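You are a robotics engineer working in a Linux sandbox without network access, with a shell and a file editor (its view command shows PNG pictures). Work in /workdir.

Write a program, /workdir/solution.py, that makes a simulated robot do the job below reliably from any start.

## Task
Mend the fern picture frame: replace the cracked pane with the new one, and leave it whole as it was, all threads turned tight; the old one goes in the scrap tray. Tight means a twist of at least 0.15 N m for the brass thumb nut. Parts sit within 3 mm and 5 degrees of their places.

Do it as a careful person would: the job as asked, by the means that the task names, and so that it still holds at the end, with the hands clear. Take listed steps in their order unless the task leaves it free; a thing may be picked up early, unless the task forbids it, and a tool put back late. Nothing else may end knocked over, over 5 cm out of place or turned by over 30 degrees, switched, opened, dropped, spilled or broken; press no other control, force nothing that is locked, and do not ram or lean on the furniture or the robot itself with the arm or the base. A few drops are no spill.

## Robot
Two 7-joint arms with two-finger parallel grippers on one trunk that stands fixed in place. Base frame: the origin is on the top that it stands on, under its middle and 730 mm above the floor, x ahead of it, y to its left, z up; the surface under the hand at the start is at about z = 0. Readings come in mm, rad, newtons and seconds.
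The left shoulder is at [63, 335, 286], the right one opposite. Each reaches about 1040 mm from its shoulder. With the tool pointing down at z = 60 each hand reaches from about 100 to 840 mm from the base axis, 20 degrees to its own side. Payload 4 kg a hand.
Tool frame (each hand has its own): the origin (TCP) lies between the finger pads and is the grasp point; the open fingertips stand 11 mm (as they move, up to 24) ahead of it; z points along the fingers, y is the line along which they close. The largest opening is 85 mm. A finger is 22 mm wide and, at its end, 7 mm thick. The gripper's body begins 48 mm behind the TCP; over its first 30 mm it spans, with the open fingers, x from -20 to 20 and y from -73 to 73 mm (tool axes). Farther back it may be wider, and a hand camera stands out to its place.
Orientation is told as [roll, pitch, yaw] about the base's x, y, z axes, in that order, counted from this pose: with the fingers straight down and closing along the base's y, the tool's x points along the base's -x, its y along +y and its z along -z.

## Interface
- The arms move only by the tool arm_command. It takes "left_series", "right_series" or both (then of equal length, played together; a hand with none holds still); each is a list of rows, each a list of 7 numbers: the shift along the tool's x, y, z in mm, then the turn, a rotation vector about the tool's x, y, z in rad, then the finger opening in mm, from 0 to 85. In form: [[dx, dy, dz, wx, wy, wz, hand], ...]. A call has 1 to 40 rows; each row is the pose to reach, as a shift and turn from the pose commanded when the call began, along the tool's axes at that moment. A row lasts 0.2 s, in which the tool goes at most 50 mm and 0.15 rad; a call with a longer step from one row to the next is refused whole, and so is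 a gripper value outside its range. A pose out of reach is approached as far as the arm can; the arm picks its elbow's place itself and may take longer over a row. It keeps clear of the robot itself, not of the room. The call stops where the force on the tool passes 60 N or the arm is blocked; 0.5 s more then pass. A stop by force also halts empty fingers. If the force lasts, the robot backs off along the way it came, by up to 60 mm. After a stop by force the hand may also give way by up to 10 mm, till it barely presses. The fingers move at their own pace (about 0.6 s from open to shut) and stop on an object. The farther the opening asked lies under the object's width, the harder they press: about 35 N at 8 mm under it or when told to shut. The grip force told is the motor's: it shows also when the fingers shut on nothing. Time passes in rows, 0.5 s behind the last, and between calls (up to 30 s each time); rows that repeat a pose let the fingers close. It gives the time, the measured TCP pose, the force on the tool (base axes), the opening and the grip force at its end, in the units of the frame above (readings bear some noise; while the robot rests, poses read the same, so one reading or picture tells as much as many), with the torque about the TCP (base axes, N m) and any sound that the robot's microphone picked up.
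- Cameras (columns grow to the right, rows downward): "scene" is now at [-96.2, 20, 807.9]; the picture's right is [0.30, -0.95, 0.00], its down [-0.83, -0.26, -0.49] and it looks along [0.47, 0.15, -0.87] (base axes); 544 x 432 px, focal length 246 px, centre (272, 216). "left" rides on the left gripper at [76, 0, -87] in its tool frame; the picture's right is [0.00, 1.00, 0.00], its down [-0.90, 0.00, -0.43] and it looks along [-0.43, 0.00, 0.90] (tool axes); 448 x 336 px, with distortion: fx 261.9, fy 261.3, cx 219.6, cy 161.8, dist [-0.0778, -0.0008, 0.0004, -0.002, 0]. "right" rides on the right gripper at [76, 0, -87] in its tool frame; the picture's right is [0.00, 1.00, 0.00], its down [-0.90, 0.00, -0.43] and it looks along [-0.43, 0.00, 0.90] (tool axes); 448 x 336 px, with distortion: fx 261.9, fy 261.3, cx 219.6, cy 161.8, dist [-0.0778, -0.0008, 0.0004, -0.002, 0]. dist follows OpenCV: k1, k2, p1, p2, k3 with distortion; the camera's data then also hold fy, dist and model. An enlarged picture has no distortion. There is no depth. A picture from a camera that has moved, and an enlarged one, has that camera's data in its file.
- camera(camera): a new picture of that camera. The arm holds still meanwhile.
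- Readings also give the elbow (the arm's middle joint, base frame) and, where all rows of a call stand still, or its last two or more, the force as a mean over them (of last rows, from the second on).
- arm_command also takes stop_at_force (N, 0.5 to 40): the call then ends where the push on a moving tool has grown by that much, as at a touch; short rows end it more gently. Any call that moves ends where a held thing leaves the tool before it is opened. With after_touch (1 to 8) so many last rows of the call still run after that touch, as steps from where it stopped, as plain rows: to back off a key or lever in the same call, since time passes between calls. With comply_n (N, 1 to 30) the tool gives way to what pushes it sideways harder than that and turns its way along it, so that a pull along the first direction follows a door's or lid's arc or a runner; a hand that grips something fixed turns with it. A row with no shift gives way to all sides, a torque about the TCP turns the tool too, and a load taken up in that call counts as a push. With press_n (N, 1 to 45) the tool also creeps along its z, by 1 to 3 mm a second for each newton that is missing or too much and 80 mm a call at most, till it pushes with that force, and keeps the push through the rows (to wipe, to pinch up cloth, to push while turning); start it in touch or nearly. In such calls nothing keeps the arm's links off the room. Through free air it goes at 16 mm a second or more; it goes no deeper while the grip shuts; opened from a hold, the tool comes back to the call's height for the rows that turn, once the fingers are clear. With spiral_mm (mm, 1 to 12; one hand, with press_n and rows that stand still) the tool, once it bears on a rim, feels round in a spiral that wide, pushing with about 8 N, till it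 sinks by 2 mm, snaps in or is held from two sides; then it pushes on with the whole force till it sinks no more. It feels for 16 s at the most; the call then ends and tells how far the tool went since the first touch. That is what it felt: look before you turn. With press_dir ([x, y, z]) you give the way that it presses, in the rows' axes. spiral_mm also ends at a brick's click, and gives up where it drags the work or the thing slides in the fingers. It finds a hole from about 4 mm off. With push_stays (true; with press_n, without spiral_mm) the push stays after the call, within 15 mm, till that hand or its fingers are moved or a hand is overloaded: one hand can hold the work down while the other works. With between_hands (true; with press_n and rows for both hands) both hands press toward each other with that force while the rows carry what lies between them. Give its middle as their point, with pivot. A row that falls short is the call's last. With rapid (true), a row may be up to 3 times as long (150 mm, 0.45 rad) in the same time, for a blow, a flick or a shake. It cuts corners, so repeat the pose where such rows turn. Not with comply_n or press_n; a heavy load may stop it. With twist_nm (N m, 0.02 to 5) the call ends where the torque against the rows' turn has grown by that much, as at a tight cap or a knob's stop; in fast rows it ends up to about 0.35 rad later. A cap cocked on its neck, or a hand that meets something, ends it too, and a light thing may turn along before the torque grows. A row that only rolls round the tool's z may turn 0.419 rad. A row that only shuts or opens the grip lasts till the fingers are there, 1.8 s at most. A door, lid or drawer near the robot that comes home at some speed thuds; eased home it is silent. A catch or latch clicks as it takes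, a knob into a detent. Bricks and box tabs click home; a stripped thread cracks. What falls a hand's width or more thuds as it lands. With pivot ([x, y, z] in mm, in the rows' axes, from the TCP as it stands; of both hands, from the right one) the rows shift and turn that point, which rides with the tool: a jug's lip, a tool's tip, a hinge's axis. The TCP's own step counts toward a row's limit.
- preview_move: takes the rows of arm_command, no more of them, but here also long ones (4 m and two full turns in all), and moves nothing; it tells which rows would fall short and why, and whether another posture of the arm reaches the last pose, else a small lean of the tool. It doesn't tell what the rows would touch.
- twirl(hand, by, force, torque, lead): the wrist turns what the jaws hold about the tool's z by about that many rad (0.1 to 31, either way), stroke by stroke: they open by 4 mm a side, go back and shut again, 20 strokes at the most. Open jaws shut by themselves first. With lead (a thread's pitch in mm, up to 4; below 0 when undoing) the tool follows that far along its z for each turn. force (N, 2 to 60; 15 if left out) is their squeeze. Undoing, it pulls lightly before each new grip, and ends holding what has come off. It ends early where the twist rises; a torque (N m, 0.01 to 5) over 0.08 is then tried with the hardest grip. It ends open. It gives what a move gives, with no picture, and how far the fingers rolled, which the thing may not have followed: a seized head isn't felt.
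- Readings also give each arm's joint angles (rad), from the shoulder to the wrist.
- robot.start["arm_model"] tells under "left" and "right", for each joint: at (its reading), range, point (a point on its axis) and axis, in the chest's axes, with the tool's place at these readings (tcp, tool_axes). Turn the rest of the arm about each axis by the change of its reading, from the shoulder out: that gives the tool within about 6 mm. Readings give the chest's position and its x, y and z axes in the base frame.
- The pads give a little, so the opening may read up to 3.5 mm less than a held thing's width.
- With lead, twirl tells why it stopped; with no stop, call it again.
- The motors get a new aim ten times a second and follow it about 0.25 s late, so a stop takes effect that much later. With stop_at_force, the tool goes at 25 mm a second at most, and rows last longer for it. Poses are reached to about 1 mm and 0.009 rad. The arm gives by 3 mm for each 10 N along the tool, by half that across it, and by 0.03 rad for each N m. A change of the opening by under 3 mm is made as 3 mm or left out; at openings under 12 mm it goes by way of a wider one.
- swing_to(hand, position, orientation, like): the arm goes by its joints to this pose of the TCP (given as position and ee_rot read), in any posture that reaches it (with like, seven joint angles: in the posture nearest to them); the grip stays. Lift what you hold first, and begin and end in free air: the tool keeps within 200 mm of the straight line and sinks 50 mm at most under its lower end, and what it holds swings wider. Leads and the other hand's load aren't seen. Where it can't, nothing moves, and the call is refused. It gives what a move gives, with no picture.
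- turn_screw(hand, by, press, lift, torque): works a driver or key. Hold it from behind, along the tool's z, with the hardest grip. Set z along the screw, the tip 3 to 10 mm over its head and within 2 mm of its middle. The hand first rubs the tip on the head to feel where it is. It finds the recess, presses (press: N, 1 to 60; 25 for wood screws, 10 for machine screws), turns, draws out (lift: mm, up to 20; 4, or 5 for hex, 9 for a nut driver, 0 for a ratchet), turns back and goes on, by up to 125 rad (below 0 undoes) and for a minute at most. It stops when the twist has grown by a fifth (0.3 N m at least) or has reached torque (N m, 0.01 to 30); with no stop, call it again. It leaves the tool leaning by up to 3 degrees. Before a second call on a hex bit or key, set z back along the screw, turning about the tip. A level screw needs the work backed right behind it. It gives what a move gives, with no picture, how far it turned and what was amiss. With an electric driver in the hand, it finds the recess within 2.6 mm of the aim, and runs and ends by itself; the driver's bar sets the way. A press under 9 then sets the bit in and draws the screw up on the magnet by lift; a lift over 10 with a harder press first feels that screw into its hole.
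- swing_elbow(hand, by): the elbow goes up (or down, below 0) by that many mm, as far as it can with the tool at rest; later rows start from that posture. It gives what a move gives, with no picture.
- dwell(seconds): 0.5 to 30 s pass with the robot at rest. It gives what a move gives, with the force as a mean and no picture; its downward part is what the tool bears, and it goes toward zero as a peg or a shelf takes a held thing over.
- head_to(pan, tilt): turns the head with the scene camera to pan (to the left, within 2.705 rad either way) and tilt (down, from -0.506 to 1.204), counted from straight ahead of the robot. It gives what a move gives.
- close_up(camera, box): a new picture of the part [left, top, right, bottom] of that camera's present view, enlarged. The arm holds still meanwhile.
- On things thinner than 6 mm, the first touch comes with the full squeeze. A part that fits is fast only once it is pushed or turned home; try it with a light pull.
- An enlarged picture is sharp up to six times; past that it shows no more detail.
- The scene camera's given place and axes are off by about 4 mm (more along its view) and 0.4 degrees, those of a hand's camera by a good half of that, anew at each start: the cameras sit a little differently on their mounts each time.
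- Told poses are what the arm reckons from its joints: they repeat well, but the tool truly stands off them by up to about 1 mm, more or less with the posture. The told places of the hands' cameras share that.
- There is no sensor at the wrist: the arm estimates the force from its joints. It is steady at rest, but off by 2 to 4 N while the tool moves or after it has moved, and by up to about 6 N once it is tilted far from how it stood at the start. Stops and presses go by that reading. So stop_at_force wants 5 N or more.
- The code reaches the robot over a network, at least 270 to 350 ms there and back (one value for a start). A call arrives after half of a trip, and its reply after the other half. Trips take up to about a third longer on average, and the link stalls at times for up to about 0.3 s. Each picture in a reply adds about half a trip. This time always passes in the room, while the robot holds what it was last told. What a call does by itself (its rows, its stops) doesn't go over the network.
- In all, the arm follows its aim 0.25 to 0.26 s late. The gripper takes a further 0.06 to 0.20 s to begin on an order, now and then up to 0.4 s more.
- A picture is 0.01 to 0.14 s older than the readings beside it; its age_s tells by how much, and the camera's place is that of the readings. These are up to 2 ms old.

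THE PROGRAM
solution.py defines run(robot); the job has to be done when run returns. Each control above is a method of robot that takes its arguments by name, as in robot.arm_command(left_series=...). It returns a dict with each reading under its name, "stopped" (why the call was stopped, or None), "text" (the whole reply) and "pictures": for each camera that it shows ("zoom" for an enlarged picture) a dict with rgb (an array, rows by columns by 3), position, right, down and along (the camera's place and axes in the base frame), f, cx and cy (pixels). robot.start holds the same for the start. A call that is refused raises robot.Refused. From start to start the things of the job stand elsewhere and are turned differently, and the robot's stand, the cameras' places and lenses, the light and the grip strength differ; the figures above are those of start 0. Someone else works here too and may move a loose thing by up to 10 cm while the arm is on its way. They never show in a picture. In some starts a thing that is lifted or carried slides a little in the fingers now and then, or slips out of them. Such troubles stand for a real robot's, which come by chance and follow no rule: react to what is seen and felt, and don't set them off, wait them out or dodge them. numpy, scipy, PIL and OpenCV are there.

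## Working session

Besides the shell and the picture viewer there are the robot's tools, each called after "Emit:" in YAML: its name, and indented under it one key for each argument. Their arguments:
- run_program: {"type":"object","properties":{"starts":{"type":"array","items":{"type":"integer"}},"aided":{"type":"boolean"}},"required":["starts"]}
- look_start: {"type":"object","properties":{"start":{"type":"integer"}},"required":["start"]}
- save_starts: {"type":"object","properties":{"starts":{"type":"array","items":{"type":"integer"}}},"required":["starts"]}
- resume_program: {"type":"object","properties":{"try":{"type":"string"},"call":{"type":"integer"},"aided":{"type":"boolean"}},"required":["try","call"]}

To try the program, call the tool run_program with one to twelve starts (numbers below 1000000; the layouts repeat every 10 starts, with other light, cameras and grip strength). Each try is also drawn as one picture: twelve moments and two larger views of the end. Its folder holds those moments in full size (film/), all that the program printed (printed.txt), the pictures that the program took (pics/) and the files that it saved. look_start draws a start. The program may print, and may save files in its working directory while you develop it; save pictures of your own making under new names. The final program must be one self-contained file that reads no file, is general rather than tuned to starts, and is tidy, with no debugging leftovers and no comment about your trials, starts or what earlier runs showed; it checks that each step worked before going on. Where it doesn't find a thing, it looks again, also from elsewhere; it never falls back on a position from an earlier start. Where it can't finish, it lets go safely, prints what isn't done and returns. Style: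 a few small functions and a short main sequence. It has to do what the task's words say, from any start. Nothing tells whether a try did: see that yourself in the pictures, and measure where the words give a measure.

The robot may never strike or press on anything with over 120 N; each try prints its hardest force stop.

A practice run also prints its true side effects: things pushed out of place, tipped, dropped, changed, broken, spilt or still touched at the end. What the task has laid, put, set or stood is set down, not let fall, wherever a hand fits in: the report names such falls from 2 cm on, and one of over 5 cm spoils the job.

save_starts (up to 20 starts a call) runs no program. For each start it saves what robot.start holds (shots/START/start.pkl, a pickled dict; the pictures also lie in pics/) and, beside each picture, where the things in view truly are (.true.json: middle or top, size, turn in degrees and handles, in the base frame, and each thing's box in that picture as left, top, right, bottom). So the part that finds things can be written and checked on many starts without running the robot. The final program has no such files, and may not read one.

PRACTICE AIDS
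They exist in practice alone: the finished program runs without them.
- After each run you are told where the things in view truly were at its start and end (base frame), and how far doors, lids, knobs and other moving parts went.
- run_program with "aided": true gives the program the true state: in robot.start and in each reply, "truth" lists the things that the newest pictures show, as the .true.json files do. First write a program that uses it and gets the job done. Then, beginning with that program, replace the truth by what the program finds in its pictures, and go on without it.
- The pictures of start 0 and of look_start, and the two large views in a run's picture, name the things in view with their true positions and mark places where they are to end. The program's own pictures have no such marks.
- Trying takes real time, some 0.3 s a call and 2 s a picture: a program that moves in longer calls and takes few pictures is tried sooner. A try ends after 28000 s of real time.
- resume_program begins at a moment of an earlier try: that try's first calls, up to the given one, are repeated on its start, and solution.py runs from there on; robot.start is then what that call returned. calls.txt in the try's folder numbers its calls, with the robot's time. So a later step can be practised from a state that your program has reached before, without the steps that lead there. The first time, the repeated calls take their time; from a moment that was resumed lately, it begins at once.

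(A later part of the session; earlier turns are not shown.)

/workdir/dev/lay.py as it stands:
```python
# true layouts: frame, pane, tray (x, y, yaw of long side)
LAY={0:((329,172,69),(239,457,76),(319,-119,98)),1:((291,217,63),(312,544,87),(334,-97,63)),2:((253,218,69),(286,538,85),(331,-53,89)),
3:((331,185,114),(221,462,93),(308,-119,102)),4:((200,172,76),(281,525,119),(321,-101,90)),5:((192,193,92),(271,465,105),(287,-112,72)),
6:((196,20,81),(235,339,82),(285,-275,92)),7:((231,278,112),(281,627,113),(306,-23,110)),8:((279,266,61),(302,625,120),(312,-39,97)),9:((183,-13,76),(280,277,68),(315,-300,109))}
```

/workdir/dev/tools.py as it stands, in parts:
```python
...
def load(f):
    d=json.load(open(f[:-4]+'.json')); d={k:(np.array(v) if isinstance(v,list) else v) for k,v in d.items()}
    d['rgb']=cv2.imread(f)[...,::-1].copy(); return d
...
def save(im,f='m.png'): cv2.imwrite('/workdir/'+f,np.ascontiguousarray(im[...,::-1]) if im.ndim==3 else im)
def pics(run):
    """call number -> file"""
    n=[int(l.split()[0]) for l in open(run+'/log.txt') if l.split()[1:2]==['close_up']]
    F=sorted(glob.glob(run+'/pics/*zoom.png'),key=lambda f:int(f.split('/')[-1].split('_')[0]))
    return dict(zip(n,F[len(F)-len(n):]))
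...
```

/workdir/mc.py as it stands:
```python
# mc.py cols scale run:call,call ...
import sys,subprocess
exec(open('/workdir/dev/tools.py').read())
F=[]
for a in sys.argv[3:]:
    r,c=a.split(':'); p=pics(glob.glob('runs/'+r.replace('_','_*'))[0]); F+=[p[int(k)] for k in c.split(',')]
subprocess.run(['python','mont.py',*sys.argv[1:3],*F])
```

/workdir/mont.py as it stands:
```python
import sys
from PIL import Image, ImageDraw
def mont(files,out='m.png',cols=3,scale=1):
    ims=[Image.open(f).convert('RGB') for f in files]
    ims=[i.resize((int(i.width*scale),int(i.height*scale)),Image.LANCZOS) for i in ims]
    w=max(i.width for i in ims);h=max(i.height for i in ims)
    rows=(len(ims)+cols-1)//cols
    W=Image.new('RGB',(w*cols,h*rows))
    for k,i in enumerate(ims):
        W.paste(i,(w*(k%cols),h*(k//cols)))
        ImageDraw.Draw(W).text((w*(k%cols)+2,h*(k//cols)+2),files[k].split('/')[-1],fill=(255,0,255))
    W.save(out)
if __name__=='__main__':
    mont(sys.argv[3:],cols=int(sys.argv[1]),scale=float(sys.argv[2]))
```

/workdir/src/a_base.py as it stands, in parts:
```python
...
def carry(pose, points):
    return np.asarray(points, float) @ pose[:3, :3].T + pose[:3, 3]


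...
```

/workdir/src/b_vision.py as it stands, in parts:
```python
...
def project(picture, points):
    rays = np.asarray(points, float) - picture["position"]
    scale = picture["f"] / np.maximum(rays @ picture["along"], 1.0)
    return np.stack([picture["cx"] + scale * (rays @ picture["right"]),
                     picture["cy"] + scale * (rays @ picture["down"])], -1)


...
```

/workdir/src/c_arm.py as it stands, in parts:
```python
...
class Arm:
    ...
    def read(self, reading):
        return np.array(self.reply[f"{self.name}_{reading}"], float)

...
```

```bash
cd /workdir && ./lg 010_14 . 170 | awk 'NR<=62' | cut -c1-150; ./lg 010_14 "checkpoint nuts" 150
```

```text
1 swing l 0 t 8.2 [60.0,679.6,399.5] [1.2,0.6,-1.1] [-0.06,0.11,-0.12] 85.2 0.0 [-1.6  0.1  0.   1.5 -0.   1.6  0. ]  
2 swing r 0 t 15.7 [379.9,-300.0,399.7] [2.2,1.0,-0.8] [-0.06,0.36,-0.2] 85.2 0.0 [ 0.2  0.   0.2  1.6 -0.   1.6  0. ]  
3 head_to 
4 camera scene
   > spot oak 0.9858981 [196. 168.   0.   0.   0.  75.]
   > spot felt 1.0020581 [280. 524.   0.   0.   0. 120.]
   > spot grey 1.1412834 [ 320. -112.    0.    0.    0.   90.]
5 arm_c l 8 t 21.4 [299.6,539.9,284.1] [-0.3,0.3,0.5] [-0.14,-0.1,0.12] 85.2 0.0 [-1.1  0.1 -0.4  1.9  0.   1.2 -0. ]  
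   > fit [278.39 527.23  63.04   0.     0.   119.42] 1.0
8 arm_c l 8 t 24.9 [58.6,679.7,399.9] [1.6,-0.3,-0.5] [0.12,0.32,-0.17] 85.2 0.0 [-1.5  0.1  0.1  1.5 -0.   1.6  0. ]  
9 arm_c r 7 t 27.3 [355.2,-81.7,289.8] [1.3,0.2,-0.2] [-0.05,0.1,-0.08] 85.2 0.0 [ 0.6  0.2 -0.2  1.7  0.   1.3 -0. ]  
   > fit [317.59 -99.4    4.39   0.     0.    89.75] 1.0
11 arm_c r 8 t 30.5 [202.6,193.1,290.4] [0.6,-1.0,-0.3] [0.16,0.14,-0.07] 85.2 0.0 [ 1.1  0.6 -0.4  1.1  0.2  1.5 -0.1]  
   > fit [195.76 170.95  74.75   0.     0.    76.4 ] 1.0
13 arm_c r 12 t 34.4 [196.5,170.7,190.3] [0.1,0.2,1.2] [-0.08,-0.03,-0.07] 85.2 0.0 [ 0.9  0.7 -0.7  1.4  0.5  1.2  1.2]  
   > fit [199.37 168.79  74.32   0.     0.    76.4 ] 1.0
15 arm_c r 24 t 40.7 [195.8,171.0,191.2] [0.6,-1.5,-0.6] [0.11,0.04,-0.17] 85.2 0.1 [ 1.3  0.6  0.1  1.4 -0.   1.1 -1.5]  
   > fit [198.31 174.14  74.38   0.     0.    76.39] 0.93
[-1.21 -2.44 -3.35]
=== checkpoint survey after call 16
   > work_place [300.76 215.95   0.     0.     0.    86.4 ]
17 arm_c r 14 t 48.1 [234.8,162.0,191.1] [-0.8,-0.8,-0.8] [0.05,-0.21,-0.16] 85.2 0.1 [ 1.   0.6 -0.4  1.4  0.2  1.2 -0. ]  
   > fit [198.57 171.5   71.21   0.     0.    76.42] 0.99
19 arm_c r 2 t 50.4 [262.6,155.7,126.8] [-0.1,-0.8,0.2] [-0.01,-0.09,-0.1] 43.6 0.2 [ 1.   0.7 -0.3  1.5  0.2  1.  -0. ]  
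20 arm_c r 6 stop_at_force=12 t 52.4 [262.9,155.8,96.9] [0.7,-0.3,1.4] [-0.07,0.06,0.02] 43.6 0.2 [ 1.   0.8 -0.3  1.5  0.3  0.9 -0. ]  
21 arm_c r 1 t 53.9 [263.3,155.7,97.1] [0.8,-1.1,2.2] [0.14,-0.22,0.16] 28.1 31.8 [ 1.   0.8 -0.3  1.5  0.3  0.9 -0. ]  
22 arm_c r 20 t 58.7 [361.0,211.5,96.9] [-7.9,-4.5,1.4] [0.2,-0.23,-0.11] 28.1 31.2 [ 0.9  1.  -0.3  1.1  0.3  1.2  0.3]  
23 arm_c r 1 t 59.9 [362.9,212.4,97.1] [-9.6,-5.4,2.6] [0.32,-0.08,0.19] 28.1 31.6 [ 0.9  1.  -0.3  1.1  0.3  1.2  0.3]  
24 arm_c r 1 t 61.0 [367.9,213.0,97.2] [-7.9,0.0,1.1] [-0.17,-0.23,-0.26] 28.1 31.7 [ 0.9  1.  -0.3  1.   0.3  1.2  0.3]  
25 arm_c r 1 t 62.9 [367.8,213.0,97.2] [-1.6,-0.4,0.1] [0.0,-0.3,-0.14] 44.4 0.0 [ 0.9  1.  -0.3  1.   0.3  1.2  0.3]  
26 arm_c r 4 t 64.6 [373.8,211.9,159.8] [0.6,0.9,0.2] [-0.1,0.13,-0.17] 44.4 0.0 [ 0.9  0.9 -0.3  1.   0.3  1.3  0.3]  
27 arm_c r 2 t 66.0 [339.6,213.2,191.8] [0.7,-0.8,-0.5] [0.13,0.16,-0.14] 85.2 0.1 [ 0.9  0.8 -0.4  1.   0.3  1.4  0.3]  
   > fit [301.53 216.26  71.29   0.     0.    86.99] 0.99
29 arm_c r 14 t 70.2 [380.2,-300.6,400.0] [0.4,0.2,-1.1] [-0.03,0.05,-0.2] 85.2 0.1 [ 0.2  0.   0.1  1.6 -0.   1.6  0. ]  
30 arm_c l 16 t 74.5 [324.8,204.7,290.7] [1.2,0.9,-0.1] [-0.16,0.14,-0.15] 85.2 0.0 [-0.7  0.1 -1.2  1.9  0.1  1.2 -0.1]  
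   > fit [302.94 219.52  70.57   0.     0.    87.2 ] 1.0
32 arm_c l 12 t 78.5 [303.0,219.4,191.1] [0.3,1.2,0.6] [-0.18,0.06,0.06] 85.2 0.0 [-0.4  0.2 -1.   2.2  0.2  0.9 -1.8]  
   > fit [299.44 217.87  70.03   0.     0.    87.16] 0.98
34 arm_c l 24 t 84.8 [303.4,219.7,190.8] [1.3,0.9,-0.2] [0.01,0.14,0.06] 85.2 0.0 [-0.7  0.7 -1.7  2.2  0.8  1.2  0.6]  
   > fit [304.63 215.62  69.83   0.     0.    87.11] 0.94
[-0.05 -2.82  1.08]
   > rim_place [120.  145.    0.    0.    0.  102.2]
=== checkpoint slid after call 35
36 arm_c l 27 t 96.5 [59.9,680.0,400.6] [0.7,0.0,-0.1] [-0.05,0.28,-0.16] 85.2 0.1 [-2.5  0.7 -1.8  1.4  0.6  1.8 -0.8]  
37 arm_c r 18 t 101.1 [243.7,310.5,190.6] [0.3,-0.2,0.5] [0.0,-0.22,-0.07] 85.2 0.1 [ 1.3  1.  -0.1  0.6  0.1  1.5 -2.1]  
   > fit [301.6  215.81  71.54   0.     0.    86.99] 1.0
39 arm_c r 2 t 103.5 [243.0,306.8,134.4] [1.3,-0.6,1.3] [0.15,0.18,0.01] 36.9 0.1 [ 1.3  1.  -0.1  0.8  0.1  1.4 -2.1]  
40 arm_c r 5 stop_at_force=12 t 105.4 [242.9,306.5,109.7] [0.4,0.1,1.5] [0.01,0.07,0.02] 36.4 0.0 [ 1.3  1.  -0.1  0.8  0.1  1.3 -2.1]  
41 arm_c r 14 t 111.2 [242.7,306.7,111.5] [0.3,-0.1,-7.9] [0.07,0.08,-0.03] 22.4 32.3 [ 1.   1.2 -1.   0.8  0.9  1.5  1.7]  
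42 arm_c r 12 t 116.3 [243.1,307.0,110.2] [-0.2,-0.9,-0.9] [0.17,-0.16,0.0] 32.0 0.0 [ 1.6  1.1  1.   0.8 -0.8  1.5 -1.7]  
43 arm_c r 14 t 122.0 [243.1,307.0,112.4] [0.7,-0.8,-8.7] [0.23,-0.04,-0.02] 22.0 32.0 [ 1.   1.1 -0.8  0.8  0.7  1.4  1.7]  
44 arm_c r 12 t 127.1 [242.8,307.4,111.1] [1.0,0.5,0.8] [-0.01,0.06,0.03] 32.0 0.1 [ 1.6  1.1  0.9  0.8 -0.8  1.4 -1.7]  
45 arm_c r 14 t 132.9 [243.9,307.4,112.6] [1.4,3.2,-4.9] [0.01,-0.08,-0.07] 22.8 32.1 [ 1.1  1.1 -0.8  0.8  0.7  1.4  1.8]  
46 arm_c r 12 t 138.2 [243.0,307.0,111.8] [0.6,-0.3,-0.7] [0.02,0.0,-0.1] 32.0 0.1 [ 1.6  1.1  0.9  0.8 -0.8  1.5 -1.7]  
47 arm_c r 14 t 143.8 [243.5,307.1,113.3] [0.8,0.7,-6.9] [0.1,0.04,-0.16] 22.8 26.5 [ 1.   1.2 -0.9  0.8  0.8  1.4  1.7]  
48 arm_c r 12 t 148.8 [243.0,307.2,112.6] [0.3,-0.5,-0.1] [0.07,-0.05,-0.01] 32.0 0.1 [ 1.6  1.1  1.   0.8 -0.8  1.5 -1.7]  
49 arm_c r 14 t 154.4 [243.8,307.0,114.4] [0.2,-0.3,-8.5] [0.08,0.0,-0.12] 22.8 32.4 [ 1.   1.2 -0.9  0.8  0.8  1.4  1.7]  
50 arm_c r 12 t 159.4 [243.1,306.8,113.8] [-0.8,0.3,0.3] [-0.08,-0.22,-0.06] 31.6 0.0 [ 1.6  1.1  0.9  0.8 -0.8  1.5 -1.7]  
51 arm_c r 14 t 164.9 [242.9,306.8,114.9] [-0.2,-0.3,-10.0] [0.09,-0.03,-0.04] 22.4 32.4 [ 1.   1.2 -0.9  0.8  0.8  1.4  1.7]  
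52 arm_c r 12 t 169.9 [243.6,306.5,113.7] [-0.5,0.1,0.0] [0.0,-0.14,-0.07] 32.0 0.0 [ 1.6  1.1  0.9  0.8 -0.8  1.5 -1.7]  
53 arm_c r 14 t 175.5 [242.8,307.1,115.5] [-0.7,0.8,-7.7] [0.12,-0.18,-0.1] 22.0 31.3 [ 1.   1.2 -0.9  0.8  0.8  1.4  1.7]  
54 arm_c r 12 t 180.6 [243.3,306.6,114.7] [-0.8,0.0,-0.3] [-0.08,-0.19,-0.1] 32.5 0.0 [ 1.6  1.1  0.9  0.8 -0.8  1.5 -1.7]  
=== checkpoint nuts after call 177
178 arm_c r 10 t 613.2 [299.6,160.6,192.4] [-1.5,-1.5,-1.3] [0.2,-0.42,-0.12] 85.2 0.1 [ 1.   0.7 -0.3  1.3  0.2  1.2 -1.3]  
   > fit [301.26 214.77  71.18   0.     0.    86.81] 0.96
180 arm_c r 2 t 615.5 [296.6,123.9,128.3] [-0.8,0.8,0.7] [-0.06,-0.14,-0.11] 43.6 0.0 [ 0.9  0.7 -0.3  1.5  0.2  1.  -1.3]  
181 arm_c r 6 stop_at_force=12 t 617.7 [296.1,123.6,97.8] [-0.2,-0.3,0.2] [0.04,-0.22,-0.01] 43.6 0.0 [ 0.9  0.7 -0.3  1.6  0.2  0.9 -1.3]  
182 arm_c r 1 t 619.1 [296.1,123.8,98.3] [-1.6,-0.3,-0.2] [0.09,-0.45,-0.03] 28.1 31.8 [ 0.9  0.7 -0.3  1.6  0.2  0.9 -1.3]  
183 arm_c r 8 stop_at_force=15 t 621.6 [296.8,123.8,128.4] [0.0,-0.6,-3.3] [-0.04,-0.26,-0.23] 28.1 32.2 [ 0.9  0.7 -0.3  1.5  0.2  1.  -1.3]  
185 arm_c r 2 t 623.4 [297.0,123.9,161.1] [-1.4,0.2,-3.0] [-0.17,-0.27,-0.24] 28.1 31.8 [ 0.9  0.6 -0.3  1.5  0.2  1.1 -1.3]  
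186 arm_c r 15 t 627.4 [139.9,55.6,42.5] [0.0,-0.2,-1.0] [-0.11,-0.15,-0.04] 28.1 31.2 [ 1.2  0.6 -0.3  2.   0.4  0.5 -1.5]  
187 arm_c r 4 t 629.1 [139.4,55.7,27.4] [-1.1,0.7,-0.6] [-0.14,-0.32,-0.1] 28.1 31.5 [ 1.2  0.7 -0.3  2.   0.4  0.5 -1.5]  
188 arm_c r 1 t 630.5 [139.5,55.7,27.4] [-0.2,-0.1,-0.2] [0.06,-0.16,-0.1] 44.4 0.1 [ 1.2  0.7 -0.3  2.   0.4  0.5 -1.5]  
189 arm_c r 7 t 632.8 [139.3,56.1,161.8] [0.1,-0.1,-1.5] [0.0,-0.18,-0.22] 44.4 0.1 [ 1.1  0.4 -0.4  1.9  0.2  0.9 -1.4]  
190 arm_c r 2 t 634.6 [132.2,91.7,121.5] [0.3,-1.0,0.0] [0.18,-0.18,-0.09] 85.2 0.0 [ 1.1  0.5 -0.4  1.8  0.3  0.8 -1.4]  
   > fit [120.46 144.67   0.46   0.     0.   102.1 ] 0.97
=== checkpoint rim after call 191
192 arm_c r 2 t 636.4 [131.9,90.9,161.8] [0.9,0.1,-1.4] [-0.01,0.0,-0.2] 85.2 0.1 [ 1.1  0.5 -0.4  1.8  0.2  0.9 -1.4]  
193 arm_c r 8 t 639.7 [352.8,-68.1,290.9] [-1.0,1.2,-0.6] [-0.21,-0.28,-0.17] 85.2 0.1 [ 0.4  0.3 -0.4  1.6  0.1  1.3 -0.1]  
   > fit [ 320.28 -100.63    1.4     0.      0.     89.77] 1.0
195 arm_c r 8 t 643.8 [312.2,239.0,291.7] [-0.8,-0.5,-1.4] [0.03,-0.27,-0.12] 85.2 0.0 [ 1.   0.9 -0.5  0.6  0.4  1.7 -0.1]  
   > choose_pane_grip [-104.  -15.    2.  -90.    0.  -90.] False
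197 arm_c r 1 t 645.4 [312.4,238.6,302.3] [-0.9,-0.5,-2.0] [0.03,-0.24,-0.22] 85.2 0.0 [ 1.   0.9 -0.5  0.6  0.4  1.7 -0.1]  
198 swing r 0 t 653.2 [309.1,84.1,300.4] [0.9,1.5,-2.0] [0.13,-0.12,-0.14] 85.2 0.1 [ 0.5  0.4 -0.   2.4 -2.   1.2  1.3]  
199 arm_c r 5 t 655.1 [309.0,84.1,131.6] [0.3,0.4,-0.4] [-0.06,-0.18,-0.15] 60.4 0.1 [ 0.5  1.   0.   2.4 -2.1  1.5  1.8]  
201 arm_c r 16 stop_at_force=15 t 659.9 [311.3,122.8,92.2] [0.3,0.4,-2.3] [0.14,-0.27,-0.25] 60.4 0.0 [ 0.5  1.1 -0.   2.3 -2.2  1.5  1.9]  
202 arm_c r 8 t 662.4 [311.0,111.4,90.8] [1.9,3.4,-2.1] [0.07,-0.17,0.0] 14.0 0.4 [ 0.5  1.3 -0.   2.3 -2.1  1.7  2. ]  
203 arm_c r 1 t 663.9 [311.0,111.4,90.7] [1.8,2.8,-1.3] [0.11,-0.15,-0.02] 4.0 30.5 [ 0.5  1.3 -0.   2.3 -2.1  1.7  2. ]  
204 arm_c r 15 stop_at_force=15 t 667.7 [311.1,110.9,136.3] [0.9,1.9,-4.9] [0.18,-0.21,-0.33] 4.0 30.1 [ 0.5  1.1 -0.   2.4 -2.2  1.6  1.9]  
205 arm_c r 40 t 676.6 [335.5,-85.1,180.9] [-2.4,-1.5,-0.9] [0.38,-0.46,0.27] 4.0 30.2 [ 0.9  0.7 -0.1  1.5  0.4  1.6 -1.2]  
206 arm_c r 5 t 678.4 [335.5,-85.1,165.7] [-1.9,-0.3,-1.4] [0.22,-0.35,0.28] 4.0 30.2 [ 0.9  0.7 -0.1  1.5  0.4  1.5 -1.2]  
207 arm_c r 1 t 680.2 [335.5,-85.0,165.7] [-1.8,0.2,0.0] [0.1,-0.32,0.27] 14.0 0.5 [ 0.9  0.7 -0.1  1.5  0.4  1.5 -1.2]  
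208 arm_c r 8 t 682.7 [336.0,-36.4,47.7] [-2.2,0.4,-0.3] [0.02,-0.51,0.35] 60.4 0.3 [ 1.   1.  -0.1  1.4  0.4  1.4 -1.3]  
209 arm_c r 10 t 685.5 [336.5,1.0,49.7] [-0.9,-2.7,2.3] [0.14,-0.55,-0.05] 60.0 0.1 [ 1.   1.  -0.1  1.3  0.4  1.5 -1.3]  
210 arm_c r 7 t 688.6 [335.7,1.4,299.1] [-1.4,-0.7,-0.7] [0.06,-0.43,0.23] 60.4 0.1 [ 1.   0.8 -0.1  1.   0.4  2.  -1.1]  
211 swing r 0 t 692.9 [380.7,-299.8,399.7] [0.9,0.6,-2.5] [-0.07,0.05,-0.2] 60.4 0.0 [ 0.1  0.   0.1  1.5 -0.   1.6  0. ]  
212 arm_c r 7 t 695.1 [355.9,-69.0,288.5] [0.7,-2.0,0.2] [0.17,-0.14,-0.07] 85.2 0.0 [ 0.5  0.2 -0.3  1.6  0.1  1.3 -0.1]  
   > fit [ 321.32 -100.63    1.49    0.      0.     90.07] 0.56
=== checkpoint old after call 213
214 arm_c r 7 t 698.0 [380.4,-300.7,399.9] [-0.9,0.1,-0.8] [-0.06,-0.26,-0.11] 85.2 0.0 [ 0.1  0.  -0.   1.5 -0.   1.6  0. ]  
215 arm_c l 16 t 702.8 [324.6,204.4,291.7] [0.8,-0.2,0.0] [0.28,0.03,-0.11] 84.8 0.0 [ 1.6  0.7  2.1  2.  -0.6  1.6  1. ]  
217 arm_c l 3 t 705.7 [301.7,214.1,191.1] [1.8,1.2,-0.1] [0.11,0.21,0.11] 84.8 0.1 [ 1.6  0.8  2.   2.2 -0.8  1.4  1.2]  
219 arm_c l 9 t 708.9 [297.5,544.7,284.9] [0.7,0.7,-0.1] [0.0,0.2,-0.1] 84.8 0.1 [ 0.5  0.6  1.9  1.9 -0.5  1.4  0.8]  
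   > fit [280.86 524.92  63.9    0.     0.   119.4 ] 1.0
221 arm_c l 8 t 712.0 [59.9,679.9,400.4] [1.6,-0.2,-0.4] [0.12,0.09,-0.13] 85.2 0.0 [-0.4  0.4  1.7  1.5 -0.4  1.7  0.5]  
   > choose_pane_grip [-104.    0.    2.   90.    0.   90.] True
222 arm_c r 3 t 713.4 [380.0,-299.9,299.1] [0.7,0.1,0.0] [0.07,-0.07,-0.14] 85.2 0.0 [ 0.1  0.1 -0.   1.8  0.   1.3  0. ]  
223 swing r 0 t 721.7 [339.9,419.9,299.1] [2.3,1.1,-1.7] [0.09,0.17,-0.01] 85.2 0.0 [ 0.9  1.   0.1  0.7  2.1 -1.2 -0.1]  
224 arm_c r 5 t 724.2 [340.2,419.8,121.4] [2.7,1.6,-2.6] [0.13,0.08,0.19] 60.4 0.1 [ 0.9  1.2 -0.   0.9  2.1 -1.   0.2]  
226 arm_c r 16 stop_at_force=15 t 728.8 [320.5,453.4,82.0] [3.3,1.4,-1.5] [0.14,0.08,0.1] 60.4 0.0 [ 1.   1.3 -0.   0.8  2.1 -0.9  0.2]  
227 arm_c r 8 t 731.3 [324.9,446.5,131.1] [4.4,1.1,-3.3] [0.18,0.16,0.33] 14.4 0.0 [ 0.8  1.3 -0.2  0.9  1.9 -0.9  0.4]  
228 arm_c r 1 t 732.7 [324.8,446.2,130.9] [4.6,1.8,-2.4] [0.07,0.17,0.39] 4.0 29.5 [ 0.8  1.3 -0.2  0.9  1.9 -0.9  0.4]  
229 arm_c r 33 t 740.3 [295.7,112.7,130.5] [0.3,1.4,-2.1] [-0.21,-0.09,-0.24] 4.0 29.4 [ 0.4  1.2 -0.2  2.4  1.  -1.5  2.1]  
230 arm_c r 2 t 741.6 [294.4,113.0,160.5] [0.6,1.1,-5.1] [0.21,-0.18,-0.39] 4.0 29.3 [ 0.4  1.1 -0.3  2.4  1.  -1.5  2. ]  
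231 arm_c r 28 t 742.9 [298.7,95.1,170.9] [0.8,3.1,-3.7] [-0.03,-0.18,-0.23] 4.0 29.6 [ 0.3  1.  -0.4  2.5  0.8 -1.3  2. ]  ['right hand out of reach,
Traceback (most recent call last):
<run_path>.Unfinished: the right arm did not get through
```

```bash
cd /workdir && python mc.py 3 1.2 010_14:196,200,225,213 012_14:256,331; cat dev/t3.py
```

```text
exec(open('dev/tools.py').read()); exec(open('dev/lay.py').read())
exec(''.join(open(f).read() for f in sorted(glob.glob('src/[a-d]_*.py'))))
class Rb: start=pickle.load(open('shots/0/start.pkl','rb'))
def bench_of(s):
    b=Bench(Rb)
    for n,l in zip(('frame','pane','tray'),LAY[s%10]): b.things[n]=flat(l[0],l[1],np.radians(l[2]))
    F=[load(f) for f in sorted(glob.glob(f'runs/007_start{s}/pics/*zoom.png'))]
    b.chart(load(sorted(glob.glob(f'runs/007_start{s}/pics/*scene.png'))[1])); b.chart(F[-2])
    return b
if __name__=='__main__':
  for s in range(10,20):
    b=bench_of(s); t=time.time()
    try: W=work_place(b)
    except Unfinished: print(s,'none',time.time()-t); continue
    f=b.things['frame']; e=[e for e in (14,7,0) if can_work(b,W,e)][0]
    d=lambda g:(round(np.degrees(np.arctan2(g[0][1,2],g[0][0,2]))),round(carry(g[0],(0,0,24))[1]),round(g[0][1,0]),g[1])
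    print(s,W[:2,3],round(np.degrees(yaw_of(W))),'move',(W-f)[:2,3],round(np.degrees(yaw_of(W)-yaw_of(f))),'ease',e,[(round(e),a.name[0]) for e,a in(nut_arm(b,st) for st in carry(W,STUDS))],d(pane_grip(b,W,True,e)),d(pane_grip(b,W,False,e)),'%.1fs'%(time.time()-t),flush=True)
```

View /workdir/m.png

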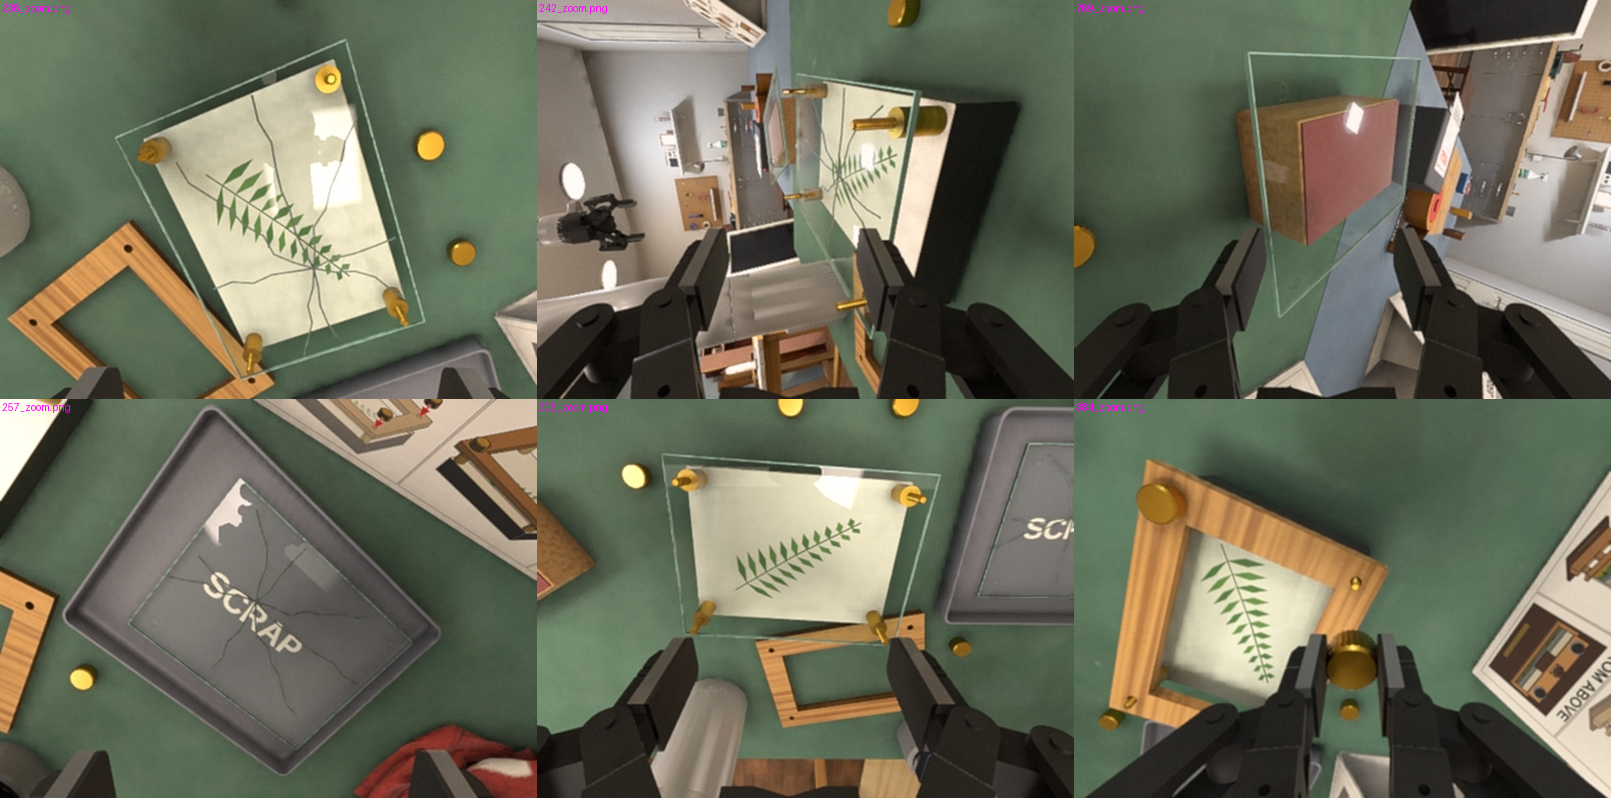

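```bash
cd /workdir && cat > dev/t8.py <<'E'
exec(open('dev/tools.py').read())
exec(''.join(open(f).read() for f in sorted(glob.glob('src/[a-e]_*.py'))))
import re
def P(T): return np.r_[T[:3, 3], np.degrees(Rotation.from_matrix(T[:3, :3]).as_euler("xyz"))]
CAM=np.eye(4); CAM[:3,0]=(0,1,0); CAM[:3,2]=(-.43,0,.903); CAM[:3,1]=np.cross(CAM[:3,2],CAM[:3,0]); CAM[:3,3]=(76,0,-87)
def mask(p,width,col=0):
    C=np.eye(4); C[:3]=np.column_stack([p['right'],p['down'],p['along'],p['position']]); pose=C@inv(CAM)
    half=width/2; p=dict(p,rgb=p['rgb'].copy())
    finger=[(x,y,z) for y,z,w in ((half-2,27-half**2/140,12),(half+15,27-half**2/140,12),(half-2,-20,12),(half/2+50,-35,20),(70,-60,20),(0,-45,20),(0,-60,20)) for x in (w,-w)]
    for s in (1,-1):
        h=cv2.convexHull(project(p,carry(pose,np.multiply(finger,(1,s,1)))).astype(np.int32))
        if col: cv2.polylines(p['rgb'],[h],True,col)
        else: cv2.fillConvexPoly(p['rgb'],h,0)
    return p
if __name__=='__main__':
  ims=[]
  for r,n,w in (('010',196,85),('010',200,60),('010',225,60),('012',256,85),('012',264,28),('012',331,22.8)):
    p=load(pics(f'runs/{r}_start14')[n]); ims.append(mask(p,w,(255,0,255))['rgb'])
  save(np.vstack([np.hstack(ims[:3]),np.hstack(ims[3:])]))
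E
python dev/t8.py
```

```text
(no output)
```

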